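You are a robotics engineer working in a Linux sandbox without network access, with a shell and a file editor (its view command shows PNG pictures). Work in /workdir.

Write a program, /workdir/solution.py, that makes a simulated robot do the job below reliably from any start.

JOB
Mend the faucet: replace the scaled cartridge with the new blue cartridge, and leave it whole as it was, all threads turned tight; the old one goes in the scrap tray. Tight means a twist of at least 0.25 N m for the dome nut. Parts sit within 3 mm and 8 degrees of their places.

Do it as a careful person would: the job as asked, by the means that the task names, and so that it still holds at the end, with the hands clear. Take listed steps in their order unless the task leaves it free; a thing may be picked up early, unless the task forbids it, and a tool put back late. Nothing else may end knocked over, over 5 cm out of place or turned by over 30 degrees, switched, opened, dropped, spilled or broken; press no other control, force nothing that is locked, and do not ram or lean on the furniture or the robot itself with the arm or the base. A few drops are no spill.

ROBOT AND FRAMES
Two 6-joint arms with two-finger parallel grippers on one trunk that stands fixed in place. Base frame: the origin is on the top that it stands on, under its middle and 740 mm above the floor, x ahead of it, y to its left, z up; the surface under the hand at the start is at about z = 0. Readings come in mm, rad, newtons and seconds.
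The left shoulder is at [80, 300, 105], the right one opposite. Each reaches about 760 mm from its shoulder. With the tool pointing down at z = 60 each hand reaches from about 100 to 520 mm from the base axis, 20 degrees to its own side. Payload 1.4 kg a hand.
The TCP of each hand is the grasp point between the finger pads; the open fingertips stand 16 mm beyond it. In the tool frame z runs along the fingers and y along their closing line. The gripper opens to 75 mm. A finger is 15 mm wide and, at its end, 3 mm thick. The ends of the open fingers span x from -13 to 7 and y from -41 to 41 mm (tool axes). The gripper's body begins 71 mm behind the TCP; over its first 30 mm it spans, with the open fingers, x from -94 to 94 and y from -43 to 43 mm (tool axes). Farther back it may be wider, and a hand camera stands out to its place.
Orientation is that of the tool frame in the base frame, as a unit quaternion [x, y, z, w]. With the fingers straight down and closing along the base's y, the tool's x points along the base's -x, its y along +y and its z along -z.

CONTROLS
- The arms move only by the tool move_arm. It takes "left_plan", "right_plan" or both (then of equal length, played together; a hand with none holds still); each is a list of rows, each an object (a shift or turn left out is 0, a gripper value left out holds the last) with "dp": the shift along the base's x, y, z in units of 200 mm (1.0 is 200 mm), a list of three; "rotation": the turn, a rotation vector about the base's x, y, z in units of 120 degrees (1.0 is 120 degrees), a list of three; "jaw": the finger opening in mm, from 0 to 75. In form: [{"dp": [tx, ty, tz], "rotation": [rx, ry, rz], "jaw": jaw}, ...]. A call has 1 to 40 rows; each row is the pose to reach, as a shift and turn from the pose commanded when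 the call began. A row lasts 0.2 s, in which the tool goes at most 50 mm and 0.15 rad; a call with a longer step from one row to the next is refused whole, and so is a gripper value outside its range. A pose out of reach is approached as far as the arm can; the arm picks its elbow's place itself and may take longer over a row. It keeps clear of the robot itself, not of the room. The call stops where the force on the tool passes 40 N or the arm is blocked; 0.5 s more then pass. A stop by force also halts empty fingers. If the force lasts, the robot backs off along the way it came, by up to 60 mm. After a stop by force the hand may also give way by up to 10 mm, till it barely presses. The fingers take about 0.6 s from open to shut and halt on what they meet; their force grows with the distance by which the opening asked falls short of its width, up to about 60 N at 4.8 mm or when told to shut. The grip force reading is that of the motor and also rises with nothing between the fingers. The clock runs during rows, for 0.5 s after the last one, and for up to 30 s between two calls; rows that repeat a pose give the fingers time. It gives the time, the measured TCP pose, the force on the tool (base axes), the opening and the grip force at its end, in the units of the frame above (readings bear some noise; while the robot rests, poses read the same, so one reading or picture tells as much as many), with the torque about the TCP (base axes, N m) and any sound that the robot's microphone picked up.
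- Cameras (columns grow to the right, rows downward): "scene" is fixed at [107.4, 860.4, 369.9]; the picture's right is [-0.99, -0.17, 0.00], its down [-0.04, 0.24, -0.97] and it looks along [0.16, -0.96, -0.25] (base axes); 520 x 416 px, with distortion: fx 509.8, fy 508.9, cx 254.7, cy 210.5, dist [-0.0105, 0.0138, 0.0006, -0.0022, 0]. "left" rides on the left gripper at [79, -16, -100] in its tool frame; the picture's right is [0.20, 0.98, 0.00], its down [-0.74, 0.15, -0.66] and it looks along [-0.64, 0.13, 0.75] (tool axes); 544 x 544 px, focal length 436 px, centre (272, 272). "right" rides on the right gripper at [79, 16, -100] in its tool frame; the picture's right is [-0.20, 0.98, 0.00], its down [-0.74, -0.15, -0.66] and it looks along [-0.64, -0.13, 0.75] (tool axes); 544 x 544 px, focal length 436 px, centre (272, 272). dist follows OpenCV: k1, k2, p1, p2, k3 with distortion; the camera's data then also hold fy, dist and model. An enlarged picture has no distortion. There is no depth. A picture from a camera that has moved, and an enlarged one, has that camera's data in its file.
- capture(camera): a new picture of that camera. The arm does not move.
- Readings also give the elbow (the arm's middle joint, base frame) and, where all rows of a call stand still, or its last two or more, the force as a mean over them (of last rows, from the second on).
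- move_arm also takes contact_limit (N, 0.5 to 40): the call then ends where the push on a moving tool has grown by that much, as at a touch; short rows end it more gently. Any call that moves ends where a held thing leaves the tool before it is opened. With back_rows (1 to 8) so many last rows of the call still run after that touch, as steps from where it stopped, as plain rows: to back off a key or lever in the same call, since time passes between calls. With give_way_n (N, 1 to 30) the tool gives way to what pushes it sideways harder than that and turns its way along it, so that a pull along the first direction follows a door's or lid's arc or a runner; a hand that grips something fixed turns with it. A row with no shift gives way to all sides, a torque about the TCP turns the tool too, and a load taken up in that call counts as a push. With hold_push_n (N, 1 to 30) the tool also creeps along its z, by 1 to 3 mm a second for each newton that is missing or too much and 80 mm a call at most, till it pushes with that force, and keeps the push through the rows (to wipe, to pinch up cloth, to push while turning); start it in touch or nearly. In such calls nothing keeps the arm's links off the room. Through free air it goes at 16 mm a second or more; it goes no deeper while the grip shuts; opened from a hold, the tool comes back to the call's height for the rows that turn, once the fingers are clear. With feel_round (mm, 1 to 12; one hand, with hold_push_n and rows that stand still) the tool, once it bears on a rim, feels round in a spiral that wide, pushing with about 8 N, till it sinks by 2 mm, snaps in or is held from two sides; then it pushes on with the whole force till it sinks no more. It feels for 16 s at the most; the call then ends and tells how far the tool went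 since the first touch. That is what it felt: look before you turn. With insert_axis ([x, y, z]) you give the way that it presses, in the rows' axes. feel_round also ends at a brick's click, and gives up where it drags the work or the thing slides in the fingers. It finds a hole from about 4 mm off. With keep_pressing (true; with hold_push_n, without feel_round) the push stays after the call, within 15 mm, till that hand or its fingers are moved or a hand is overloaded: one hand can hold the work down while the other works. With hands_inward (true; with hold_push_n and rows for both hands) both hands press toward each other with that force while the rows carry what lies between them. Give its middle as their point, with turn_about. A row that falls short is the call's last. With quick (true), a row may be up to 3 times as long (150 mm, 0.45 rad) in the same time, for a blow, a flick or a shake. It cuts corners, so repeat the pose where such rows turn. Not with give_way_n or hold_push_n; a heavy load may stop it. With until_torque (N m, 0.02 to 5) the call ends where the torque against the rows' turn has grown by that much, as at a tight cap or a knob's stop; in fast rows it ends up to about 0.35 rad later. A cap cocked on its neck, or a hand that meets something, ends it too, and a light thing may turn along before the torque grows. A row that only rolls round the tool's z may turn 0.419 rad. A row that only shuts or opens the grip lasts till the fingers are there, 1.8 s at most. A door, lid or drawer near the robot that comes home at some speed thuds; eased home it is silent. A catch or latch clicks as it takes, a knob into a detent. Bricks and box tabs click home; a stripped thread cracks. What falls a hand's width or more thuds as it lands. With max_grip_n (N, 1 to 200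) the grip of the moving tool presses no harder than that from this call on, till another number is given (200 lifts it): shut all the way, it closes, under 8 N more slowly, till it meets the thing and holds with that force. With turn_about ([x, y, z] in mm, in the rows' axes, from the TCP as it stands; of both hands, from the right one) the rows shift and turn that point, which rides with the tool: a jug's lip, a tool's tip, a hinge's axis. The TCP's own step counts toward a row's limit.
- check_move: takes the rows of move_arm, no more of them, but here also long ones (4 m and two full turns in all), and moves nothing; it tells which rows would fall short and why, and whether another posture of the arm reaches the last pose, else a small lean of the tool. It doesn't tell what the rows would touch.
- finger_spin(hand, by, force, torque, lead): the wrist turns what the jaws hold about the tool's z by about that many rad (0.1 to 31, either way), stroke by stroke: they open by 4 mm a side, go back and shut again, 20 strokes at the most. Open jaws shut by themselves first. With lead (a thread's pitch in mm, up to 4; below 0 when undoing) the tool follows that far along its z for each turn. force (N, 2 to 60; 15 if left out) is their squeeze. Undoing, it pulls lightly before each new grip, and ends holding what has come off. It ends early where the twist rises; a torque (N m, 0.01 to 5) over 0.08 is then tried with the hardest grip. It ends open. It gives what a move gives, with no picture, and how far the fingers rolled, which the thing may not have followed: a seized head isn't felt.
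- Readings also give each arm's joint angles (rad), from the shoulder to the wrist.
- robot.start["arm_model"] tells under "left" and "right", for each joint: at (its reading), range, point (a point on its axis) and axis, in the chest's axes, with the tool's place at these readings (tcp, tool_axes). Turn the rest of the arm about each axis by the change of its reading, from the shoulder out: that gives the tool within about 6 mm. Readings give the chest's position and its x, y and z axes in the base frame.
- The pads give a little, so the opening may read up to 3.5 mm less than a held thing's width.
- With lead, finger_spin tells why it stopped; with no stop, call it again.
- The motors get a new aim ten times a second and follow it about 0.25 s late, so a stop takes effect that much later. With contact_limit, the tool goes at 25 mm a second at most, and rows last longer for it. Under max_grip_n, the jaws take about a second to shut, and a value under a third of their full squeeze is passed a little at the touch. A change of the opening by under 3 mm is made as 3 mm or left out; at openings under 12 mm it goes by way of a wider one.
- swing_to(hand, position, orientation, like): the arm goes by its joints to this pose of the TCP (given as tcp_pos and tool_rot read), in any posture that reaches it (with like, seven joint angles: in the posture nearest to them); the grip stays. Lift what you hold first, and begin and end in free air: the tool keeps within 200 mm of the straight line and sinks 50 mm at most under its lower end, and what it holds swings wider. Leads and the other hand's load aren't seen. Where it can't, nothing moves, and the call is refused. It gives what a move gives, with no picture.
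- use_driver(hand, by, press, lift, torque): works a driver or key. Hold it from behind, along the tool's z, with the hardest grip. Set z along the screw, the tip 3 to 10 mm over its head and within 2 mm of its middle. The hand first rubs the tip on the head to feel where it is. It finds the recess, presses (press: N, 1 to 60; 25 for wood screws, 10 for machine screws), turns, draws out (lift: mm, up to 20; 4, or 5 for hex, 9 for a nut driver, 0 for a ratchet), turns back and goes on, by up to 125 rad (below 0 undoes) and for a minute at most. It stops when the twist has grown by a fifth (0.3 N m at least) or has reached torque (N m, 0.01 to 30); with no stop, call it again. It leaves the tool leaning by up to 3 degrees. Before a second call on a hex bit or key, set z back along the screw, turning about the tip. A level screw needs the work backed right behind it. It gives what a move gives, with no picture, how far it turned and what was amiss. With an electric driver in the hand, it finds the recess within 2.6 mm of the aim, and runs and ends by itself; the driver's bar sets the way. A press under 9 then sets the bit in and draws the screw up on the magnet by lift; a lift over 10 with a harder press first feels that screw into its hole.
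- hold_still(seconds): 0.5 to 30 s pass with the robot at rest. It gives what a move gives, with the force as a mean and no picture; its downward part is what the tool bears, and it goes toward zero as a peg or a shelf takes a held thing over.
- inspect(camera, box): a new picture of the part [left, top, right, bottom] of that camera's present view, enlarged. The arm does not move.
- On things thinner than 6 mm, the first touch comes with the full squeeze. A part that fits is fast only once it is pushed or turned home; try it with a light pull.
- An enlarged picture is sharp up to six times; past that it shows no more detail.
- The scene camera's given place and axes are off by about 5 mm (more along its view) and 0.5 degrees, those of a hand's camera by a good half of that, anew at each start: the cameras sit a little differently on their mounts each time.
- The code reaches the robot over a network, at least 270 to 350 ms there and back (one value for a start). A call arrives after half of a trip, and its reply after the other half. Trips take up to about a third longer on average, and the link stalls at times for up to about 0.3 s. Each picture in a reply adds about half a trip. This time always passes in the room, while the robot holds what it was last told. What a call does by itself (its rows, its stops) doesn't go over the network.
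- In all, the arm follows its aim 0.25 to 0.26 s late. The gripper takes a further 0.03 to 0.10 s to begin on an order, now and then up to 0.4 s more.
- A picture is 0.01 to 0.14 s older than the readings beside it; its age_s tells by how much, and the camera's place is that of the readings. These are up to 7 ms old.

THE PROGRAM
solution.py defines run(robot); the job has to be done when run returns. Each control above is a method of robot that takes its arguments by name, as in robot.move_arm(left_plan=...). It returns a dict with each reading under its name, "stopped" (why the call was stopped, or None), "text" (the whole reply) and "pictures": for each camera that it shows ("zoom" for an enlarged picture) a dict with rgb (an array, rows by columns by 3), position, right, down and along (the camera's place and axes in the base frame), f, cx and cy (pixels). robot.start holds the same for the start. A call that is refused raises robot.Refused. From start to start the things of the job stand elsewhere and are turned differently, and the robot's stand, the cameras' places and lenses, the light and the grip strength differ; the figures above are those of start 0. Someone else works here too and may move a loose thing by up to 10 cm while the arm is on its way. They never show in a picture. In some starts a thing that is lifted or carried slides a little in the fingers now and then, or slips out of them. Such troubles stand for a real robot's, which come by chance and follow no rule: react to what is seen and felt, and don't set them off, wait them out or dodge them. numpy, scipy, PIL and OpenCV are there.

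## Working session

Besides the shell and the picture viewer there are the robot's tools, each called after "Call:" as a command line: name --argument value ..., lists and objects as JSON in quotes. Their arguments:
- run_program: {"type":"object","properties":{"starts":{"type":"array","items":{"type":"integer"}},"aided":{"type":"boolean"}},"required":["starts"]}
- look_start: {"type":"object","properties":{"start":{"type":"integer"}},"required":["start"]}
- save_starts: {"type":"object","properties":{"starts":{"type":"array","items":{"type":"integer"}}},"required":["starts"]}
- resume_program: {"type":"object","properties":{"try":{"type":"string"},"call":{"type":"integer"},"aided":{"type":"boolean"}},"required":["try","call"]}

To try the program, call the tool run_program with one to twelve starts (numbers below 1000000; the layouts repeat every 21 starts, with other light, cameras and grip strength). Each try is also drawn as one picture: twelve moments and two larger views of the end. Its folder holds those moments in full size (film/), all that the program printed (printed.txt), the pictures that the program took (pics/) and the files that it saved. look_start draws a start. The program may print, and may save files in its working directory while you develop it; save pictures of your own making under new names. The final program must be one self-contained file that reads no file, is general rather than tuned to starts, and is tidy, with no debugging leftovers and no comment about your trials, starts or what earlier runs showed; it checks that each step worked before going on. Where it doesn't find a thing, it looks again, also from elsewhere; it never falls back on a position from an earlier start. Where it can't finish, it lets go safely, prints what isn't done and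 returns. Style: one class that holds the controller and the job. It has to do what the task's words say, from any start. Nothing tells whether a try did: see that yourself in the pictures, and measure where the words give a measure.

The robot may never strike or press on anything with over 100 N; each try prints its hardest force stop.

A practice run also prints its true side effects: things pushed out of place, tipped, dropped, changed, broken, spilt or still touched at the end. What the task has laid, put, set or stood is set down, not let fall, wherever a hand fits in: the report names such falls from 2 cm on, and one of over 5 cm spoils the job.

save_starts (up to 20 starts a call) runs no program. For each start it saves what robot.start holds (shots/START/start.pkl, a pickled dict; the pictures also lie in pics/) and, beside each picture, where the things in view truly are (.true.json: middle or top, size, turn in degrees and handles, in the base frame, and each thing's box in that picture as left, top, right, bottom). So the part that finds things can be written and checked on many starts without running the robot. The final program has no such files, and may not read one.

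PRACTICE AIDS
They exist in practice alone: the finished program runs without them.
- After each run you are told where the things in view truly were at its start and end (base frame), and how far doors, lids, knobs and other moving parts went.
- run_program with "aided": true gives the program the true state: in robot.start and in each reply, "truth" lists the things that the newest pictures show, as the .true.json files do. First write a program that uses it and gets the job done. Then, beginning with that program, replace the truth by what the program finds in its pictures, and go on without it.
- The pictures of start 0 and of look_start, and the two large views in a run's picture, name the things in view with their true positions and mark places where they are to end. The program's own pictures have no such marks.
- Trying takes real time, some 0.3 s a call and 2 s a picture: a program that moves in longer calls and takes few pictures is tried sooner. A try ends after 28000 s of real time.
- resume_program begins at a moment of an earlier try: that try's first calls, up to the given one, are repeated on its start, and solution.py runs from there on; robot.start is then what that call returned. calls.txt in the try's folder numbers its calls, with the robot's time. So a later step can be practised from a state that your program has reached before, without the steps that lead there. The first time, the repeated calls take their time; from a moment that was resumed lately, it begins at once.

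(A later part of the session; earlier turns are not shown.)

Call:
run_program --starts '[155,156,157,158,159,160,161,162,163,164,165,166]'

```text
start 155: the program ran to its end; ended at 801 s after 292 calls; force stops 0; side effects: none; picture: runs/069_start155/film.png
truly, at the start (base frame, mm): blue cartridge middle [287.0, 241.0, 33.0], turned -37.0 degrees; dome nut middle [315.0, 100.0, 108.0], turned -90.0 degrees; lever handle middle [282.0, 100.0, 138.0], turned -90.0 degrees; scrap tray middle [233.0, -204.0, 15.0], turned -123.0 degrees; leaflet middle [604.0, -13.0, 133.0], turned -95.0 degrees; pen pot middle [710.0, -450.0, 49.0], turned -90.0 degrees; tool box lid middle [699.0, 590.0, 167.0], turned to -0.0 degrees (shut 0.0, open 105.0); tool box middle [700.0, 590.0, 62.0], turned -90.0 degrees
truly, at the end (base frame, mm): dome nut middle [315.0, 100.0, 108.0], turned -98.0 degrees; lever handle middle [282.0, 100.0, 138.0], turned -90.0 degrees; scaled cartridge middle [233.0, -205.0, 37.0], turned -162.0 degrees; scrap tray middle [233.0, -204.0, 15.0], turned -123.0 degrees
truly, parts that move: tool box lid turns from 0 (shut) to 105 (open) degrees: -0 at the start, -0 to -0 on the way, -0 at the end
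The faucet is mended.

start 156: the program ran to its end; ended at 812 s after 302 calls; force stops 0; side effects: none; picture: runs/069_start156/film.png
truly, at the start (base frame, mm): blue cartridge middle [-2.0, 88.0, 33.0], turned -154.0 degrees; dome nut middle [215.0, -50.0, 108.0], turned -90.0 degrees; lever handle middle [182.0, -50.0, 138.0], turned -90.0 degrees; scrap top [217.0, -230.0, 4.0], turned -70.0 degrees; scrap tray middle [217.0, -230.0, 15.0], turned -70.0 degrees; leaflet middle [466.0, -174.0, 133.0], turned -89.0 degrees; tool box lid middle [599.0, 440.0, 167.0], turned to -0.0 degrees (shut 0.0, open 105.0); tool box middle [600.0, 440.0, 62.0], turned -90.0 degrees; pen pot middle [610.0, -600.0, 49.0], turned -90.0 degrees
truly, at the end (base frame, mm): dome nut middle [215.0, -50.0, 108.0], turned -93.0 degrees; lever handle middle [182.0, -50.0, 138.0], turned -90.0 degrees; scaled cartridge middle [212.0, -231.0, 37.0], turned -95.0 degrees; scrap top [217.0, -230.0, 4.0], turned -70.0 degrees; scrap tray middle [217.0, -230.0, 15.0], turned -70.0 degrees
truly, parts that move: tool box lid turns from 0 (shut) to 105 (open) degrees: -0 at the start, -0 to -0 on the way, -0 at the end
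Setback: the new cartridge is not where it was.
The faucet is mended.

start 157: the program ran to its end; ended at 806 s after 308 calls; force stops 0; side effects: none; picture: runs/069_start157/film.png
truly, at the start (base frame, mm): blue cartridge middle [190.0, 56.0, 33.0], turned 179.0 degrees; dome nut middle [315.0, 100.0, 108.0], turned -90.0 degrees; lever handle middle [282.0, 100.0, 138.0], turned -90.0 degrees; scrap top [316.0, -235.0, 4.0], turned -73.0 degrees; scrap tray middle [316.0, -235.0, 15.0], turned -73.0 degrees; leaflet middle [600.0, 18.0, 133.0], turned -78.0 degrees; pen pot middle [710.0, -450.0, 49.0], turned -90.0 degrees; tool box lid middle [699.0, 590.0, 167.0], turned to -0.0 degrees (shut 0.0, open 105.0); tool box middle [700.0, 590.0, 62.0], turned -90.0 degrees
truly, at the end (base frame, mm): dome nut middle [315.0, 100.0, 108.0], turned -98.0 degrees; lever handle middle [282.0, 100.0, 138.0], turned -90.0 degrees; scaled cartridge middle [318.0, -239.0, 37.0], turned -155.0 degrees; scrap top [316.0, -235.0, 4.0], turned -73.0 degrees; scrap tray middle [316.0, -235.0, 15.0], turned -73.0 degrees
truly, parts that move: tool box lid turns from 0 (shut) to 105 (open) degrees: -0 at the start, -0 to -0 on the way, -0 at the end
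The faucet is mended.

start 158: the program ran to its end; ended at 723 s after 271 calls; force stops 0; side effects: none; picture: runs/069_start158/film.png
truly, at the start (base frame, mm): blue cartridge middle [282.0, -17.0, 33.0], turned 15.0 degrees; dome nut middle [215.0, 50.0, 108.0], turned -90.0 degrees; lever handle middle [182.0, 50.0, 138.0], turned -90.0 degrees; scrap top [211.0, -151.0, 4.0], turned -57.0 degrees; scrap tray middle [211.0, -151.0, 15.0], turned -57.0 degrees; leaflet middle [480.0, 1.0, 133.0], turned -104.0 degrees; tool box lid middle [600.0, 541.0, 167.0], turned to -0.0 degrees (shut 0.0, open 105.0); tool box middle [601.0, 541.0, 62.0], turned -90.0 degrees
truly, at the end (base frame, mm): dome nut middle [215.0, 50.0, 108.0], turned -96.0 degrees; lever handle middle [182.0, 50.0, 138.0], turned -90.0 degrees; scaled cartridge middle [210.0, -150.0, 37.0], turned -163.0 degrees; scrap top [211.0, -151.0, 4.0], turned -57.0 degrees; scrap tray middle [211.0, -151.0, 15.0], turned -57.0 degrees; tool box lid middle [600.0, 541.0, 167.0], turned to -0.0 degrees (shut 0.0, open 105.0)
truly, parts that move: tool box lid turns from 0 (shut) to 105 (open) degrees: -0 at the start, -0 to -0 on the way, -0 at the end
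The faucet is mended.

start 159: the program ran to its end; ended at 768 s after 300 calls; force stops 0; side effects: none; picture: runs/069_start159/film.png
truly, at the start (base frame, mm): blue cartridge middle [298.0, 259.0, 33.0], turned -63.0 degrees; dome nut middle [315.0, 100.0, 108.0], turned -90.0 degrees; lever handle middle [282.0, 100.0, 138.0], turned -90.0 degrees; scrap tray middle [199.0, -228.0, 15.0], turned -63.0 degrees; leaflet middle [587.0, 13.0, 133.0], turned -105.0 degrees; pen pot middle [710.0, -450.0, 49.0], turned -90.0 degrees; tool box middle [700.0, 590.0, 62.0], turned -90.0 degrees
truly, at the end (base frame, mm): dome nut middle [315.0, 100.0, 108.0], turned -109.0 degrees; lever handle middle [282.0, 100.0, 138.0], turned -90.0 degrees; scaled cartridge middle [202.0, -226.0, 37.0], turned -166.0 degrees; scrap tray middle [199.0, -228.0, 15.0], turned -63.0 degrees
truly, parts that move: tool box lid turns from 0 (shut) to 105 (open) degrees: -0 at the start, -0 to -0 on the way, -0 at the end
Setback: the dome nut is not where it was.
The faucet is mended.

start 160: the program ran to its end; ended at 754 s after 302 calls; force stops 0; side effects: none; picture: runs/069_start160/film.png
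truly, at the start (base frame, mm): blue cartridge middle [274.0, 331.0, 33.0], turned 149.0 degrees; dome nut middle [265.0, 150.0, 108.0], turned -90.0 degrees; lever handle middle [232.0, 150.0, 138.0], turned -90.0 degrees; leaflet middle [492.0, 73.0, 133.0], turned -97.0 degrees; pen pot middle [660.0, -400.0, 49.0], turned -90.0 degrees; scrap tray middle [179.0, -115.0, 15.0], turned -79.0 degrees; tool box lid middle [649.0, 640.0, 167.0], turned to -0.0 degrees (shut 0.0, open 105.0); tool box middle [650.0, 640.0, 62.0], turned -90.0 degrees
truly, at the end (base frame, mm): dome nut middle [265.0, 150.0, 108.0], turned -94.0 degrees; lever handle middle [232.0, 150.0, 138.0], turned -90.0 degrees; scaled cartridge middle [177.0, -112.0, 37.0], turned -164.0 degrees; scrap top [179.0, -115.0, 4.0], turned -79.0 degrees
truly, parts that move: tool box lid turns from 0 (shut) to 105 (open) degrees: -0 at the start, -0 to -0 on the way, -0 at the end
The faucet is mended.

start 161: the program ran to its end; ended at 696 s after 262 calls; force stops 0; side effects: none; picture: runs/069_start161/film.png
truly, at the start (base frame, mm): blue cartridge middle [272.0, 202.0, 33.0], turned -168.0 degrees; dome nut middle [315.0, 100.0, 108.0], turned -90.0 degrees; lever handle middle [282.0, 100.0, 138.0], turned -90.0 degrees; scrap top [187.0, -179.0, 4.0], turned -70.0 degrees; scrap tray middle [187.0, -179.0, 15.0], turned -70.0 degrees; leaflet middle [634.0, 138.0, 133.0], turned -108.0 degrees; pen pot middle [710.0, -450.0, 49.0], turned -90.0 degrees; tool box lid middle [699.0, 590.0, 167.0], turned to -0.0 degrees (shut 0.0, open 105.0); tool box middle [700.0, 590.0, 62.0], turned -90.0 degrees
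truly, at the end (base frame, mm): dome nut middle [315.0, 100.0, 108.0], turned -97.0 degrees; lever handle middle [282.0, 100.0, 138.0], turned -90.0 degrees; scaled cartridge middle [188.0, -175.0, 37.0], turned -166.0 degrees; scrap top [187.0, -179.0, 4.0], turned -70.0 degrees; scrap tray middle [187.0, -179.0, 15.0], turned -70.0 degrees
truly, parts that move: tool box lid turns from 0 (shut) to 105 (open) degrees: -0 at the start, -0 to -0 on the way, -0 at the end
The faucet is mended.

start 162: the program ran to its end; ended at 859 s after 333 calls; force stops 0; side effects: none; picture: runs/069_start162/film.png
truly, at the start (base frame, mm): blue cartridge middle [318.0, 233.0, 33.0], turned 138.0 degrees; dome nut middle [315.0, 100.0, 108.0], turned -90.0 degrees; lever handle middle [282.0, 100.0, 138.0], turned -90.0 degrees; scrap top [205.0, -168.0, 4.0], turned -72.0 degrees; scrap tray middle [205.0, -168.0, 15.0], turned -72.0 degrees; leaflet middle [592.0, 118.0, 133.0], turned -83.0 degrees; pen pot middle [710.0, -450.0, 49.0], turned -90.0 degrees; tool box middle [700.0, 590.0, 62.0], turned -90.0 degrees
truly, at the end (base frame, mm): dome nut middle [315.0, 100.0, 108.0], turned -17.0 degrees; lever handle middle [282.0, 100.0, 138.0], turned -90.0 degrees; scaled cartridge middle [206.0, -167.0, 37.0], turned -165.0 degrees; scrap top [205.0, -168.0, 4.0], turned -72.0 degrees; scrap tray middle [205.0, -168.0, 15.0], turned -72.0 degrees
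truly, parts that move: tool box lid turns from 0 (shut) to 105 (open) degrees: -0 at the start, -0 to -0 on the way, -0 at the end
Setback: the dome nut slipped out of the fingers.
Setback: the dome nut slipped out of the fingers.
The faucet is mended.

start 163: the program ran to its end; ended at 780 s after 300 calls; force stops 0; side effects: none; picture: runs/069_start163/film.png
truly, at the start (base frame, mm): blue cartridge middle [200.0, 150.0, 33.0], turned 148.0 degrees; dome nut middle [315.0, 100.0, 108.0], turned -90.0 degrees; lever handle middle [282.0, 100.0, 138.0], turned -90.0 degrees; scrap top [289.0, -152.0, 4.0], turned -75.0 degrees; scrap tray middle [289.0, -152.0, 15.0], turned -75.0 degrees; leaflet middle [535.0, -11.0, 133.0], turned -110.0 degrees; pen pot middle [710.0, -450.0, 49.0], turned -90.0 degrees; tool box lid middle [699.0, 590.0, 167.0], turned to -0.0 degrees (shut 0.0, open 105.0); tool box middle [700.0, 590.0, 62.0], turned -90.0 degrees
truly, at the end (base frame, mm): dome nut middle [315.0, 100.0, 108.0], turned -69.0 degrees; lever handle middle [282.0, 101.0, 138.0], turned -91.0 degrees; scaled cartridge middle [288.0, -152.0, 37.0], turned -150.0 degrees; scrap top [289.0, -152.0, 4.0], turned -75.0 degrees; scrap tray middle [289.0, -152.0, 15.0], turned -75.0 degrees
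truly, parts that move: tool box lid turns from 0 (shut) to 105 (open) degrees: -0 at the start, -0 to -0 on the way, -0 at the end
Setback: the dome nut is not where it was.
The faucet is mended.

start 164: the program ran to its end; ended at 881 s after 331 calls; force stops 0; side effects: none; picture: runs/069_start164/film.png
truly, at the start (base frame, mm): blue cartridge middle [222.0, 249.0, 33.0], turned 128.0 degrees; dome nut middle [315.0, 150.0, 108.0], turned -90.0 degrees; lever handle middle [282.0, 150.0, 138.0], turned -90.0 degrees; scrap tray middle [324.0, -155.0, 15.0], turned -55.0 degrees; leaflet middle [650.0, 169.0, 133.0], turned -88.0 degrees; pen pot middle [710.0, -400.0, 49.0], turned -90.0 degrees
truly, at the end (base frame, mm): dome nut middle [315.0, 150.0, 108.0], turned -93.0 degrees; lever handle middle [282.0, 150.0, 138.0], turned -90.0 degrees
truly, parts that move: tool box lid turns from 0 (shut) to 105 (open) degrees: -0 at the start, -0 to -0 on the way, -0 at the end
Setback: the lever slipped out of the fingers.
Setback: the lever slipped out of the fingers.
The faucet is mended.

start 165: the program ran to its end; ended at 714 s after 274 calls; force stops 0; side effects: none; picture: runs/069_start165/film.png
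truly, at the start (base frame, mm): blue cartridge middle [311.0, 222.0, 33.0], turned -149.0 degrees; dome nut middle [315.0, 100.0, 108.0], turned -90.0 degrees; lever handle middle [282.0, 100.0, 138.0], turned -90.0 degrees; scrap top [194.0, -120.0, 4.0], turned -60.0 degrees; scrap tray middle [194.0, -120.0, 15.0], turned -60.0 degrees; leaflet middle [599.0, 50.0, 133.0], turned -94.0 degrees; pen pot middle [710.0, -450.0, 49.0], turned -90.0 degrees; tool box middle [700.0, 590.0, 62.0], turned -90.0 degrees
truly, at the end (base frame, mm): dome nut middle [315.0, 100.0, 108.0], turned -109.0 degrees; lever handle middle [282.0, 100.0, 138.0], turned -90.0 degrees; scaled cartridge middle [193.0, -119.0, 37.0], turned -165.0 degrees; scrap top [194.0, -120.0, 4.0], turned -60.0 degrees; scrap tray middle [194.0, -120.0, 15.0], turned -60.0 degrees
truly, parts that move: tool box lid turns from 0 (shut) to 105 (open) degrees: -0 at the start, -0 to -0 on the way, -0 at the end
The faucet is mended.

start 166: the program ran to its end; ended at 697 s after 288 calls; force stops 0; side effects: none; picture: runs/069_start166/film.png
truly, at the start (base frame, mm): blue cartridge middle [217.0, 182.0, 33.0], turned -9.0 degrees; dome nut middle [315.0, 100.0, 108.0], turned -90.0 degrees; lever handle middle [282.0, 100.0, 138.0], turned -90.0 degrees; leaflet middle [629.0, 114.0, 133.0], turned -97.0 degrees; scrap tray middle [175.0, -68.0, 15.0], turned -129.0 degrees; pen pot middle [710.0, -450.0, 49.0], turned -90.0 degrees; tool box middle [700.0, 590.0, 62.0], turned -90.0 degrees
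truly, at the end (base frame, mm): dome nut middle [315.0, 100.0, 108.0], turned -51.0 degrees; lever handle middle [282.0, 100.0, 138.0], turned -90.0 degrees; scaled cartridge middle [174.0, -67.0, 37.0], turned -165.0 degrees; scrap top [175.0, -68.0, 4.0], turned -129.0 degrees
truly, parts that move: tool box lid turns from 0 (shut) to 105 (open) degrees: -0 at the start, -0 to -0 on the way, -0 at the end
The faucet is mended.
```

```bash
cd /workdir && cat dev/last.py; python3 dev/last.py 4 runs/069_start164 runs/069_start162 runs/069_start166; cat runs/069_start164/printed.txt | tail -20; cat runs/069_start162/printed.txt | tail
```

```text
import glob, sys, cv2, numpy as np
ims = []
for r in sys.argv[2:]:
    fs = sorted(glob.glob(glob.glob(f'/workdir/runs/{r}*')[0] + '/pics/*.png'))
    for f in fs[-int(sys.argv[1]):]:
        im = cv2.resize(cv2.imread(f), (320, 320), interpolation=cv2.INTER_AREA)
        cv2.putText(im, r[-2:] + ' ' + f.split('/')[-1][:-4], (5, 20), 0, .6, (0, 255, 255), 2); ims.append(im)
ims += [0 * ims[0]] * (-len(ims) % 4)
cv2.imwrite('/tmp/p.png', np.vstack([np.hstack(ims[i:i + 4]) for i in range(0, len(ims), 4)]))
Setback: the lever slipped out of the fingers.
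Setback: the lever slipped out of the fingers.
The faucet is mended.
Setback: the dome nut slipped out of the fingers.
Setback: the dome nut slipped out of the fingers.
The faucet is mended.Traceback (most recent call last):
  File "/workdir/dev/last.py", line 4, in <module>
    fs = sorted(glob.glob(glob.glob(f'/workdir/runs/{r}*')[0] + '/pics/*.png'))
                          ~~~~~~~~~~~~~~~~~~~~~~~~~~~~~~~~^^^
IndexError: list index out of range
```

View /workdir/runs/069_start164/film.png

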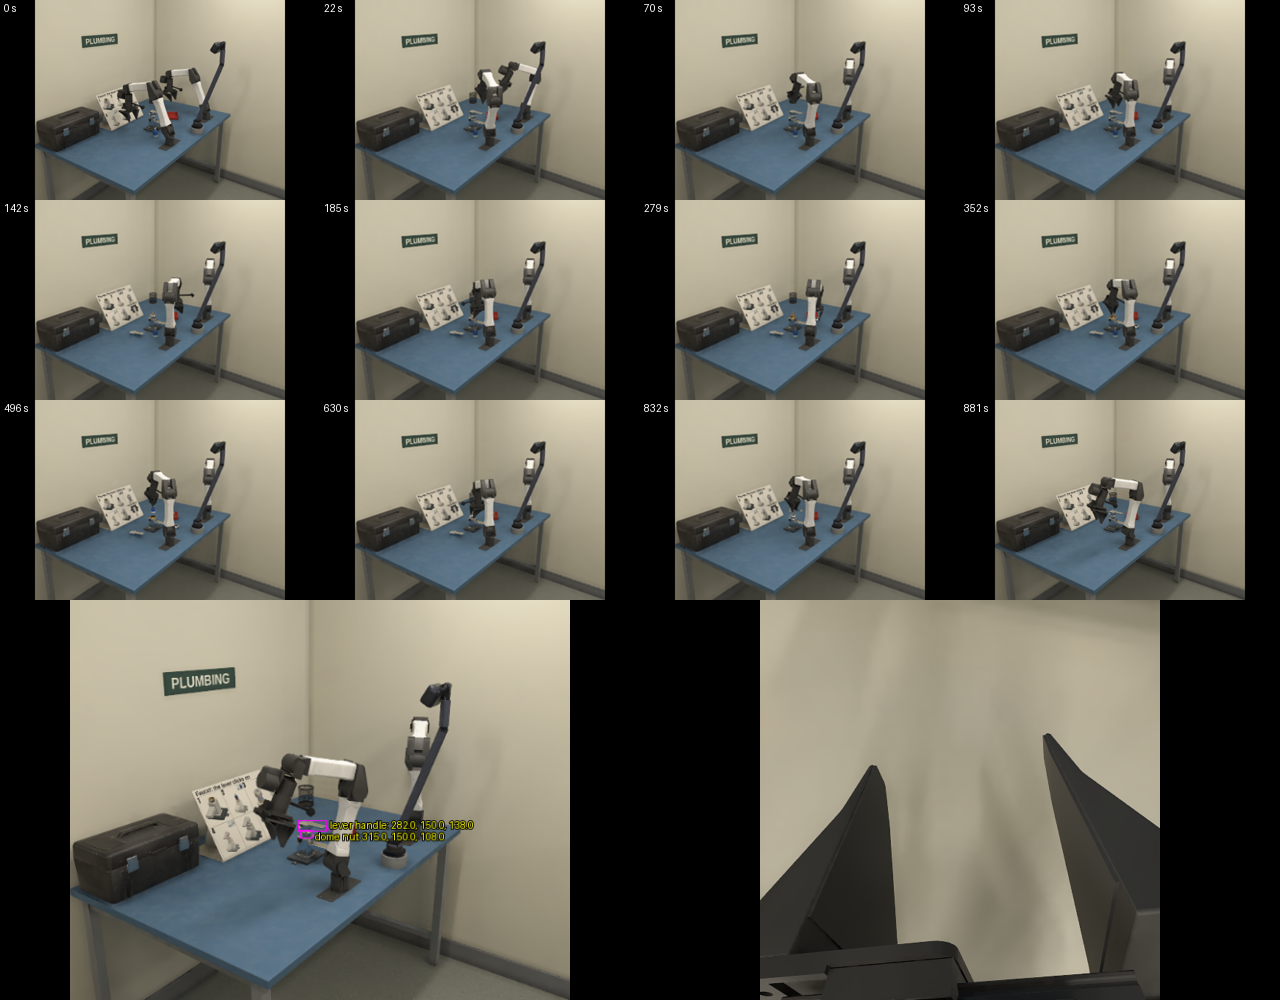

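```bash
cd /workdir && python3 dev/last.py 4 069_start164 069_start162 069_start166
```

```text
(no output)
```

View /tmp/p.png

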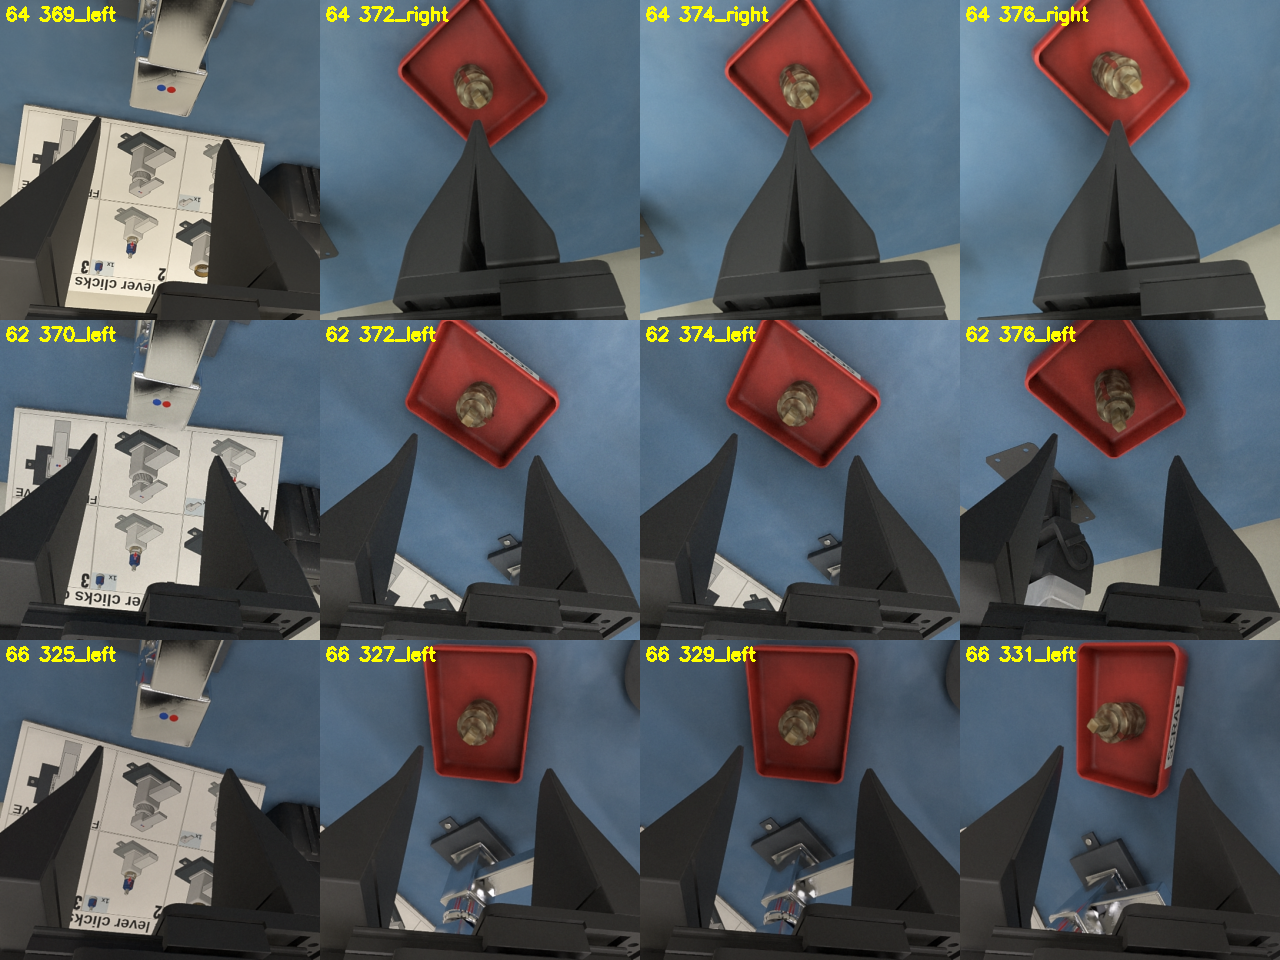

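```bash
cd /workdir && ls runs/069_start162 && grep -n "finger_spin\|until_torque" solution.py; grep -n -i "finger_spin\|until_torque" runs/069_start162/calls.txt | cut -c1-260; cat dev/t_tight.py
```

```text
calls.txt
film
film.png
pics
printed.txt
solution.py
1618:            self.stroke(nut.undone + 1, -STROKE, STROKE, until_torque=2 if nut.undone < 3 else 0.6)
1659:        self.stroke(4, STROKE, -STROKE, step=5, push=4, until_torque=0.5)
1680:            stopped = self.stroke(nut.undone, STROKE, -STROKE, step=5, push=3, until_torque=0.45)

def shove_in(j, p, targets):
    for _ in range(5):
        j.locate(p); p.failed = []
        if not any(j.holds_at(p, p.pose, j.arms)):
            print('tight', p.name, (inv(j.faucet) @ p.pose)[:2, 3].round()); return
        plan = None
        for t in sorted(targets, key=lambda t: np.linalg.norm(apply(j.faucet, (*t, 0)) - p.pose[:3, 3])):
            s = (apply(j.faucet, (*t, 0)) - p.pose[:3, 3]) * (1, 1, 0); n = np.linalg.norm(s); way = s / n; s = way * min(n, 90)
            X = apply(up(3) @ p.pose, outline(p.shape, np.array([0, 0, 1000]), np.eye(3)[2], 8)[0])
            if min(distance(S, apply(inv(T), X + x)).min() for T, S in j.scene(p) + j.fixtures() for x in np.linspace(0, s, 10)) < 1: continue
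            plan = next(((a, g, s) for h in p.handles[:1] for g in nudges(p.shape, p.pose, h.core, way) for a in j.arms if all(j.workable(a, p, pose(x) @ p.pose, g) for x in np.linspace(0, s + 15 * way, 4))), None)
            if plan: break
        if plan is None: break
        j.nudge(p, *plan)
    print('not tight', p.name, (inv(j.faucet) @ p.pose)[:2, 3].round())
def refit_nut(j):
    if not hasattr(j, 'did_nut'):
        j.did_nut = 1; shove_in(j, j.nut, [(-88, -42), (-88, 42)])
    return _refit_nut(j)
def refit_lever(j):
    if not hasattr(j, 'did_lever'):
        j.did_lever = 1; shove_in(j, j.lever, [(-85, -50), (-85, 50), (-80, 60), (-80, -60), (20, 95), (20, -95)])
    return _refit_lever(j)
_refit_nut, _refit_lever = Dbg.refit_nut, Dbg.refit_lever
Dbg.refit_nut, Dbg.refit_lever = refit_nut, refit_lever
```

```bash
cd /workdir && grep -n "    def " solution.py | sed -n 1,200p | awk '{printf "%s ", $0; if (NR%3==0) print ""}' | tr -s ' ' | cut -c1-220
```

```text
514: def coloured(tone): 600: def __init__(self, robot): 614: def make_arm(self, hand): 
627: def read(self, arm, name): 630: def joints(self, arm): 633: def chain(self, arm, q): 
643: def stand(self, arm, errors): 646: def true_pose(self, arm, q, way=0, errors=None): 650: def tool(self, arm): 
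653: def eye(self, arm, errors=None): 657: def foot(self, arm): 660: def distance_to(self, arm, T): 
663: def bearing(self, arm, T): 666: def solve(self, arm, T, q): 677: def reach(self, arm, T, margin=0.03): 
690: def reach_leaning(self, arm, T, most=45, margin=0.03): 700: def scene(self, *without): 707: def fixtures(self): 
710: def skeleton(self, arm, q): 718: def clearance(self, arm, q, jaw=None, contact=None): 746: def aloft(self, arm, q, height, pull_in=0): 
751: def route(self, arm, goal): 770: def call(self, control, **arguments): 779: def send(self, arm, aims, jaw=None, **options): 
815: def holds(self, arm, grip): 818: def lead(self, arm, q, way, force): 823: def steer(self, arm, path, free=True, push=0, shove=(0, 0, 0), **options): 
838: def follow(self, arm, poses, **options): 844: def line(self, arm, T, step=10, **options): 850: def travel(self, arm, goal, **options): 
863: def move(self, arm, T, **options): 869: def come_down(self, arm, T): 881: def settle(self, arm, T, tolerance, point=(0, 0, 0)): 
895: def grip(self, arm, jaw): 898: def swing(self, arm, q): 905: def wake(self, arm): 
909: def park(self, arm, bearing=65): 915: def look(self, arm): 925: def update(self, view): 
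929: def viewpoints(self, arm, target, span): 947: def look_at(self, arm, target, span, choice=0): 957: def faucet_shape(self): 
961: def in_hand(self, view): 965: def sight(self, view, doubt=3, guess=None): 979: def calibrate(self, arm, near): 
990: def misses(x): 1003: def sight_afresh(self, view): 1012: def enlist(self, arm): 
1031: def make_parts(self): 1032: def part(name, shape, tones, areas, rests, handles=(), grips=(), balls=(), weight=0, seat=None): 1037: def movable(name, shape, tones, areas, turns, handles, fitting, balls, weight, seat
1067: def rest_of(self, part, P): 1071: def on_faucet(self, P): 1078: def surroundings(self, part, view): 
1084: def guesses(self, part, view, others): 1102: def looks(self, part, T): 1109: def refine(self, part, view, T, others): 
1126: def spot(self, part, view): 1150: def ground(self, view, z=0): 1158: def chart(self, view): 
1179: def sweep(self, arm, centre, radius, cells=True): 1201: def search(self, part): 1214: def locate(self, part): 
1227: def survey(self): 1243: def all_found(view): 1260: def workable(self, arm, part, P, grip, rise=20): 
1264: def postures(): 1271: def holds_at(self, part, P, arms, use=None): 1277: def fitting_hold(self, part, P, arms, serves): 
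1282: def room_for(self, arm, part, grip, rest, suits=lambda P: True, taker=None): 1310: def is_bare(self, arm, point, cells, part): 1320: def place_for(self, arm, part, grips): 
1327: def gauge(self, view): 1335: def attempt(held): 1349: def seize(self, arm, part, grip): 
1359: def carried(self, arm): 1362: def carry(self, arm, P, **options): 1366: def release(self, arm): 
1372: def withdraw(self, arm, height=70, **options): 1375: def still_there(self, part, arm): 1384: def reach_for(self, arm, part, grip): 
1395: def pick_up(self, arm, part, grip): 1403: def draw_from_under_spout(self, arm): 1413: def way_out(self, part): 
1418: def room(shift): 1431: def nudge(self, part, arm, touch, shift): 1440: def can_turn(self, arm, part, P): 
1448: def relay(self, part, handy, taker): 1453: def suits(P): 1465: def fetch(self, part, serves, arms): 
1476: def set_down(self, arm, P): 1498: def take_from_seat(self, arm, part, grip, height): 1515: def hover(self, arm, P): 
1524: def enter(self, arm, seat, mouth, depth): 1542: def comes_up(self, arm, T): 1550: def is_home(self, part): 
1565: def let_sit(self, part): 1576: def nut_pose(self, rise, roll): 1581: def roll(self): 
1584: def stroke(self, rise, start, end, step=7, **options): 1590: def reach_round_nut(self, rise): 1602: def check_nut(self): 
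1607: def grip_nut(self, rise, roll): 1612: def unscrew(self): 1631: def hook_on(self, x): 
1637: def cocked(rise, shift, lean, roll): 1650: def start_thread(self): 1663: def pull_tight(self): 
1673: def tighten(self): 1689: def clear_faucet(self, part): 1696: def remove_lever(self): 
1704: def remove_nut(self): 1711: def tray_place(self, arm, grip, leans=(0, 12)): 1719: def in_tray(self): 
1723: def scrap_old(self): 1726: def serves(arm, grip): 1753: def insert_new(self): 
1767: def refit_nut(self): 1782: def refit_lever(self): 1795: def free_hands(self): 
1809: def recover(self): 1816: def persist(self, step): 1829: def stand_back(self): 
1834: def work(self): 
```

```bash
cd /workdir && sed -n 1576,1853p solution.py; sed -n 1,8p runs/069_start162/calls.txt | cut -c1-200
```

```text
    def nut_pose(self, rise, roll):
        """The nut so high over its seat, turned so that the wrist that holds it has about this roll."""
        return (pose(self.faucet[:3, 3] + (0, 0, self.nut.seat + rise))
                @ spin('z', self.bearing(self.arm, self.faucet) + roll))

    def roll(self):
        return wrap(heading((self.tool(self.arm) @ inv(NUT_GRIP))[:3, 0]) - self.bearing(self.arm, self.faucet))

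    def stroke(self, rise, start, end, step=7, **options):
        """Turn the tool round the faucet's axis from one roll to another."""
        grip = NUT_GRIP if self.arm.load is None else inv(self.nut.held)
        rolls = np.linspace(start, end, int(abs(end - start) / step) + 2)[1:]
        return self.follow(self.arm, [self.nut_pose(rise, roll) @ grip for roll in rolls], free=False, **options)

    def reach_round_nut(self, rise):
        """Lower the open fingers round the nut, and sight the faucet from both ends of a stroke."""
        arm = self.arm
        self.enlist(arm)
        self.move(arm, self.nut_pose(rise + 68, 0) @ NUT_GRIP, jaw=NUT_HOLD.opening)
        self.line(arm, self.nut_pose(rise + 28, 0) @ NUT_GRIP)
        self.sight(self.look(arm))
        self.line(arm, self.nut_pose(rise + 3, 0) @ NUT_GRIP, step=6)
        for start, end in ((0, STROKE), (STROKE, -STROKE)):
            self.stroke(rise + 3, start, end, step=12)
            self.sight(self.look(arm))

    def check_nut(self):
        away = np.linalg.norm((self.tool(self.arm) @ inv(NUT_GRIP) - self.faucet)[:2, 3])
        if away > 9 or not self.holds(self.arm, NUT_HOLD):
            raise Setback('the fingers have no proper hold of the dome nut')

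    def grip_nut(self, rise, roll):
        self.settle(self.arm, self.nut_pose(rise, roll) @ NUT_GRIP, 3)
        self.grip(self.arm, 0)
        self.check_nut()

    def unscrew(self):
        """Undo the nut stroke by stroke till it follows a light pull, and lift it off."""
        arm, nut = self.arm, self.nut
        self.reach_round_nut(nut.undone)
        for _ in range(12):
            self.grip_nut(nut.undone, -STROKE)
            self.stroke(nut.undone + 1, -STROKE, STROKE, until_torque=2 if nut.undone < 3 else 0.6)
            nut.undone = min(nut.undone + 0.75, 4.5)
            self.check_nut()
            if nut.undone > 3.5 and self.comes_up(arm, self.tool(arm)):
                nut.pose = self.tool(arm) @ inv(NUT_GRIP)
                self.seize(arm, nut, NUT_HOLD)
                above = pose(self.faucet[:3, 3]) @ spin('z', heading(nut.pose[:3, 0]))
                self.carry(arm, up(nut.seat + 32) @ above, step=5)
                return self.carry(arm, up(nut.seat + 72) @ above)
            self.grip(arm, NUT_HOLD.opening)
            self.stroke(nut.undone + 1.5, self.roll(), -STROKE, step=12)
        raise Failure('the dome nut does not come off')

    def hook_on(self, x):
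        """Work the held nut over the collar: lower its near side past the edge, draw that in, and level it."""
        arm, seat = self.arm, self.nut_pose(0, STROKE) @ pose((x, 0, 0))
        bearing = self.bearing(arm, seat)
        outward, grip = spin('z', bearing)[:3, 0], inv(self.nut.held)

        def cocked(rise, shift, lean, roll):
            return leaned(pose(outward * shift) @ up(rise) @ seat @ spin('z', roll), bearing, lean) @ grip
        self.come_down(arm, cocked(18, -2.5, 9, -25))
        heights = []
        for start, end, shove in (((16, -3, 9, -25), (11, -3, 9, -25), -2), ((11, -2, 9, -25), (10, 1, 9, -12), 6),
                                  ((10, 1, 9, -12), (6, 1, 0, 0), 6)):
            self.follow(arm, [cocked(*stage) for stage in np.linspace(start, end, 6)], free=False, push=6,
                        shove=shove * outward)
            heights.append(self.carried(arm)[2, 3])
        self.follow(arm, [cocked(4, 0, 0, 0)] * 2, free=False, push=3)
        x, y, z = (self.carried(arm) - seat)[:3, 3]
        return np.hypot(x, y) < 10 and (z < 7 or z < min(12, heights[0] - self.nut.seat - 3))

    def start_thread(self):
        """Set the held nut on its thread and give it half a turn under a light push."""
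        arm, nut = self.arm, self.nut
        self.move(arm, self.nut_pose(72, STROKE) @ inv(nut.held))
        self.hover(arm, self.nut_pose(60, STROKE))
        self.carry(arm, self.nut_pose(32, STROKE), step=6)
        self.hover(arm, self.nut_pose(20, STROKE))
        if not any(self.hook_on(x) for x in (0, 2.5, -2.5)):
            raise Setback('the dome nut does not go over the collar')
        self.stroke(4, STROKE, -STROKE, step=5, push=4, until_torque=0.5)
        nut.seated, nut.undone = True, 3.75
        self.release(arm)

    def pull_tight(self):
        """Roll the wrist on a little at a time till the twist is enough; tells whether it got so far."""
        arm = self.arm
        for _ in range(12):
            self.send(arm, [arm.aim - np.radians(2.5) * arm.axes[5, 2] * np.eye(6)[5]])
            if abs(self.read(arm, 'ft_torque')[2]) > TIGHT:
                self.steer(arm, [self.joints(arm)], free=False)
                return True
        return False

    def tighten(self):
        """Run the nut down and pull it tight; one that jams early is cocked, and is not forced."""
        arm, nut = self.arm, self.nut
        for _ in range(11):
            self.stroke(nut.undone + 2, self.roll(), STROKE, step=12)
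            self.grip_nut(nut.undone + 0.5, STROKE)
            nut.undone = max(nut.undone - 0.75, 0)
            stopped = self.stroke(nut.undone, STROKE, -STROKE, step=5, push=3, until_torque=0.45)
            if stopped and (nut.undone > 1.6 or self.pull_tight()):
                return nut.undone < 1.6
            self.check_nut()
            self.grip(arm, NUT_HOLD.opening)
        return False

    # ------------------------------------------------------------ the steps of the job

    def clear_faucet(self, part):
        """Take a part that has dropped back onto the faucet off it again."""
        if self.on_faucet(part.pose):
            self.locate(part)
        if self.on_faucet(part.pose):
            self.relay(part, lambda P: True, self.arm)

    def remove_lever(self):
        arm, lever = self.arm, self.lever
        if lever.seated:
            place = self.place_for(arm, lever, lever.grips[0][:1])
            self.take_from_seat(arm, lever, lever.grips[0][0], 34)
            self.set_down(arm, place)
        self.clear_faucet(lever)

    def remove_nut(self):
        if self.nut.seated:
            place = self.place_for(self.arm, self.nut, [NUT_HOLD])
            self.unscrew()
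            self.set_down(self.arm, place)
        self.clear_faucet(self.nut)

    def tray_place(self, arm, grip, leans=(0, 12)):
        """A pose for the old cartridge in the tray, or None; a standing one's foot swings outward to reach farther."""
        rest = self.old.rests[grip.rest]
        middle = pose(self.tray.pose[:3, 3] * (1, 1, 0) + (0, 0, 4)) @ spin('z', self.bearing(arm, self.tray.pose))
        places = (middle @ pose((-lean / 2, 0, 0.3 * lean)) @ spin('y', -lean) @ spin('z', yaw) @ rest
                  for lean in (leans[:1] if grip.rest else leans) for yaw in TURNS)
        return next((P for P in places if self.workable(arm, self.old, P, grip, 35)), None)

    def in_tray(self):
        x, y, z = apply(inv(self.tray.pose) @ self.old.pose, (0, 0, 25))
        return abs(x) < 55 and abs(y) < 40 and z < 40

    def scrap_old(self):
        old, arms = self.old, (self.arm, self.helper)

        def serves(arm, grip):
            return self.tray_place(arm, grip) is not None
        self.locate(self.tray)
        if old.seated:
            arm, grip = self.fitting_hold(old, old.pose, arms, serves) or (self.arm, old.grips[0][0])
            self.take_from_seat(arm, old, grip, 40)
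        else:
            self.locate(old)
            if self.in_tray():
                return
            arm = self.fetch(old, serves, sorted(arms, key=lambda a: self.distance_to(a, self.tray.pose)))
        for _ in range(4):
            grip, seen = old.grip._replace(pose=inv(old.held)), self.tray.pose
            place = self.tray_place(arm, grip, (0, 12, 22))
            if place is None:
                break
            self.move(arm, up(55) @ place @ grip.pose @ up(-35))
            if self.still_there(self.tray, arm):
                self.set_down(arm, pose((self.tray.pose - seen)[:3, 3] * (1, 1, 0)) @ place)
                old.lost = True
                self.locate(old)
                if self.in_tray():
                    return
                break
            self.locate(self.tray)
        raise Setback('the old cartridge did not get into the scrap tray')

    def insert_new(self):
        arm, new = self.arm, self.new
        seat = self.faucet @ up(new.seat)
        self.fetch(new, lambda _, grip: self.workable(arm, new, seat, grip, 42), [arm])
        self.move(arm, up(60) @ seat @ inv(new.held))
        self.hover(arm, up(58) @ seat)
        seat = self.enter(arm, seat, 29, 10)
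        for yaw in (0, 4, -4, 8, -8, 0):
            self.carry(arm, seat @ spin('z', yaw), step=3, free=False, push=6)
            if self.carried(arm)[2, 3] < new.seat + 1.5:
                break
        self.carry(arm, seat, free=False, push=14)
        self.let_sit(new)

    def refit_nut(self):
        arm, nut = self.arm, self.nut
        if nut.seated:
            self.reach_round_nut(nut.undone)
        else:
            self.fetch(nut, lambda _, grip: True, [arm])
            self.start_thread()
        tight = self.tighten()
        self.grip(arm, NUT_HOLD.opening)
        self.withdraw(arm, 30)
        self.withdraw(arm, 45)
        if not (tight and self.is_home(nut)):
            self.remove_nut()
            raise Setback('the dome nut did not run down its thread')

    def refit_lever(self):
        arm, lever = self.arm, self.lever
        seat = self.faucet @ up(lever.seat)
        self.fetch(lever, lambda _, grip: self.workable(arm, lever, seat, grip, 32), [arm])
        self.move(arm, up(50) @ seat @ inv(lever.held))
        self.hover(arm, up(48) @ seat)
        seat = self.enter(arm, seat, 19, 10)
        for push in (8, 18, 25, 32, 40):
            self.carry(arm, seat, step=3, free=False, push=push)
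            if 'snap' in self.heard:
                return self.let_sit(lever)
        raise Setback('the lever does not click on')

    def free_hands(self):
        """Set down what is held, and raise the open hands."""
        for arm in self.arms:
            part = arm.load
            if part is not None:
                if self.on_faucet(self.carried(arm)):
                    self.line(arm, up(150 - min(self.carried(arm)[2, 3], 130)) @ self.tool(arm), step=5)
                grips = part.grip._replace(pose=inv(part.held)), part.grip
                self.set_down(arm, self.place_for(arm, part, grips))
            elif self.tool(arm)[2, 3] < 200:
                self.grip(arm, 70)
                with suppress(Setback):
                    self.withdraw(arm, 70)

    def recover(self):
        """After a slip or a miss: free the hands, and look for what has dropped."""
        self.free_hands()
        for part in self.parts:
            if part.lost and not (part is self.old and self.in_tray()):
                self.locate(part)

    def persist(self, step):
        """Do a step; after a slip or a miss, put things in order and try it again."""
        trouble = None
        for _ in range(14):
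            try:
                if trouble is not None:
                    self.recover()
                return step()
            except Setback as error:
                print(f'Setback: {error}.')
                trouble = error
        raise Failure(trouble)

    def stand_back(self):
        self.free_hands()
        for arm in self.arms:
            self.park(arm)

    def work(self):
        steps = [(self.survey, 'find the things'), (self.remove_lever, 'pull the lever off'),
                 (self.remove_nut, 'unscrew the dome nut'), (self.scrap_old, 'put the old cartridge in the scrap tray'),
                 (self.insert_new, 'put the new cartridge in'), (self.refit_nut, 'screw the dome nut on tight'),
                 (self.refit_lever, 'press the lever on'), (self.scrap_old, 'check the scrap tray')]
        try:
            while steps:
                self.persist(steps[0][0])
                del steps[0]
            print('The faucet is mended.')
        except Exception as reason:
            print(f'Stopped, because {reason}. Not done: ' + '; '.join(words for _, words in steps) + '.')
        for _ in range(3):
            with suppress(Failure):
                return self.stand_back()
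        print('The hands could not be cleared away.')


def run(robot):
    FaucetRepair(robot).work()
1 2.5 s swing_to
2 4.2 s move_arm
3 5.8 s swing_to
4 7.6 s move_arm
5 12.6 s move_arm
6 12.9 s capture
7 17.0 s move_arm
8 18.5 s move_arm
```

```bash
cd /workdir && grep -n "^TIGHT\|^STROKE\|^NUT_" solution.py; sed -n 770,837p solution.py; awk '{printf "%s:%s:%s ", $1,$2,substr($4,1,4)} END{print ""}' <(sed -n 185,250p runs/069_start166/calls.txt); ls dev
```

```text
567:NUT_GRIP = pointing((0, 0, 22)) @ pose((2, 0, 0))
568:NUT_HOLD = grip_across(NUT_GRIP, 48.5)
570:STROKE = 92                                            # degrees that the wrist rolls to each side of its middle
571:TIGHT = 0.75                                           # N m on the nut, the wrist's own friction included
    def call(self, control, **arguments):
        try:
            reply = getattr(self.robot, control)(**arguments)
        except self.robot.Refused as refusal:
            raise Setback(f'the robot refused to move: {refusal}') from refusal
        if 'left_tcp_pos' in reply:
            self.reply = reply
        return reply

    def send(self, arm, aims, jaw=None, **options):
        """Play joint aims as rows short enough for the robot; tells why it stopped, if it did."""
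        before, fine, last = self.joints(arm), [], arm.aim
        for aim in np.clip(aims, *arm.limits.T):
            step = self.chain(arm, (last + aim) / 2)[1] @ (aim - last)
            count = int(max(np.linalg.norm(step[:3]) / 36, np.linalg.norm(step[3:]) / 0.125)) + 1
            fine += list(np.linspace(last, aim, count + 1)[1:])
            last = aim
        self.heard = ''
        for batch in (fine[i:i + 40] for i in range(0, len(fine), 40)):
            origin = self.chain(arm, arm.aim)[0]
            steps = [gap(self.chain(arm, q)[0], origin) for q in batch]
            rows = [dict(dp=list(g[:3] / 200), rotation=list(np.degrees(g[3:]) / 120)) for g in steps]
            if jaw is not None:
                rows[0]['jaw'] = float(jaw)
            reply = self.call('move_arm', **{arm.hand + '_plan': rows}, **options)
            self.heard += ' '.join(line for line in reply['text'].splitlines() if line.startswith('heard'))
            stopped, arm.aim = reply['stopped'], batch[-1]
            short = re.search(r'out of reach.*row (\d+):.*short by ([\d.]+) mm', reply['text'])
            if stopped or short and float(short[2]) > 1.5:
                arm.aim, stopped = self.joints(arm), stopped or 'out of reach'
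            elif short:
                arm.aim = batch[min(int(short[1]), len(batch)) - 1]
                stopped = np.abs(arm.aim - fine[-1]).max() > 0.01 and 'out of reach'
            if stopped:
                arm.adrift = True
                break
        stopped = stopped or 'leant on' in reply['text'] and 'it leans on something'
        moved = self.joints(arm) - before
        arm.way = np.where(np.abs(moved) > 0.004, np.sign(moved), arm.way)
        if arm.load is not None and not self.holds(arm, arm.load.grip):
            part, arm.load = arm.load, None
            part.pose, part.lost = self.tool(arm) @ part.held, True
            raise Setback(f'the {part.name} slipped out of the fingers')
        return stopped

    def holds(self, arm, grip):
        return -4 < self.read(arm, 'grip_width') - grip.width < 5 and self.read(arm, 'grasp_force') > 5

    def lead(self, arm, q, way, force):
        """The aim at which joints that come this way rest at q while the tool exerts this force."""
        weight = (0, 0, 0 if arm.load is None else arm.load.weight)
        return q + arm.sag + DRAG * way + GIVE * (np.add(force, weight) @ self.chain(arm, q)[1][:3])

    def steer(self, arm, path, free=True, push=0, shove=(0, 0, 0), **options):
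        """Follow a list of joint readings, allowing for friction; in free air, learn how the arm sags.

        In contact, the tool pushes down with so many N, and shoves sideways with that force.
        """
        steps = np.diff([self.joints(arm), *path], axis=0)
        ways = np.clip(steps * len(path) / 0.01, -1, 1)
        aims = [self.lead(arm, q, way, np.add(shove, (0, 0, -push))) for q, way in zip(path, ways)]
        stopped = self.send(arm, aims + aims[-1:], **options)
        if not stopped:
            arm.way = np.where(np.abs(ways[-1]) == 1, ways[-1], arm.way)
            if free:
                arm.sag += 0.4 * np.clip(path[-1] - self.joints(arm), -0.015, 0.015) * (np.abs(ways[-1]) == 1)
        return stopped

185:429.3:capt 186:435.3:move 187:435.6:capt 188:438.4:move 189:438.7:capt 190:441.4:move 191:442.6:move 192:444.3:move 193:445.7:move 194:446.0:capt 195:448.4:move 196:453.5:move 197:454.9:move 198:456.2:move 199:457.8:move 200:458.1:capt 201:460.8:move 202:462.3:move 203:463.5:move 204:465.1:move 205:465.5:capt 206:468.0:move 207:469.6:move 208:471.8:move 209:474.1:move 210:476.3:move 211:477.8:move 212:486.3:move 213:487.5:move 214:488.9:move 215:496.4:move 216:498.4:move 217:507.4:move 218:508.9:move 219:516.3:move 220:518.2:move 221:526.9:move 222:528.4:move 223:535.8:move 224:537.8:move 225:546.4:move 226:547.9:move 227:555.3:move 228:557.3:move 229:565.9:move 230:567.4:move 231:574.9:move 232:576.3:move 233:585.0:move 234:586.4:move 235:593.9:move 236:595.9:move 237:597.7:move 238:598.7:move 239:599.7:move 240:600.8:move 241:601.8:move 242:603.2:move 243:604.7:move 244:606.3:move 245:608.2:move 246:608.5:capt 247:610.7:swin 248:613.4:move 249:613.7:capt 250:620.4:move 
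b1.py
ba0.py
brief.sh
cal0.pkl
core1.py
crop.py
drop.sh
e.py
e1.py
e10.py
e2.py
e3.py
e4.py
e5.py
e6.py
e7.py
e8.py
e9.py
ed.py
ev.py
final_v1.py
final_v2.py
final_v3.py
final_v4.py
kin.py
last.py
lib0.py
lib1.py
mc.py
mc2.py
mc3.py
mc4.py
mc5.py
mc6.py
mc7.py
mc8.py
near.sh
off.py
ok.py
p1.py
p2.py
p3.py
p4.py
p5.py
pics.py
r1.py
r10.py
r11.py
r12.py
r13.py
r14.py
r15.py
r16.py
r17.py
r2.py
r3.py
r4.py
r5.py
r6.py
r7.py
r8.py
r9.py
refine.py
resume.py
seg.sh
shape.py
sheet.py
slips.py
snap.py
src_v2
src_v4
sum.py
t1.py
t10.py
t11.py
t12.py
t13.py
t14.py
t15.py
t2.py
t3.py
t4.py
t5.py
t6.py
t7.py
t8.py
t9.py
t_drag.py
t_drop.py
t_hook.py
t_near.py
t_perch.py
t_tight.py
vis.py
xs.sh
```

```bash
cd /workdir && cp solution.py dev/final_v5.py && cat > solution.py <<'EOF'
import numpy as np
from scipy.spatial.transform import Rotation as R

def run(robot):
    s = robot.start
    z = R.from_quat(s['left_tool_rot']).as_matrix()[:, 2]
    print('width', s['left_grip_width'], 'z', z.round(2))
    def yaw():
        r = robot.capture(camera='scene')
        return [t for t in r.get('truth', []) if 'nut' in str(t.get('name', t))] if isinstance(r.get('truth'), list) else r.get('truth')
    def roll(d, tag):
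        r = robot.move_arm(left_plan=[dict(rotation=list(z * d / 120))] * 2)
        print(tag, 'torque z %.2f' % r['left_ft_torque'][2], 'wrist %.1f' % np.degrees(r['left_joint angles'][-1]), 'w %.1f' % r['left_grip_width'])
    print(str(yaw())[:300])
    for _ in range(4): roll(-2.5, 'free back')
    for _ in range(4): roll(2.5, 'free tighten')
    robot.move_arm(left_plan=[dict(jaw=0)])
    for i in range(4):
        roll(2.5, 'held tighten')
        print('   ', str(yaw())[:200])
    for i in range(4): roll(-2.5, 'held back')
    robot.move_arm(left_plan=[dict(jaw=70)])
EOF
```

```text
(no output)
```

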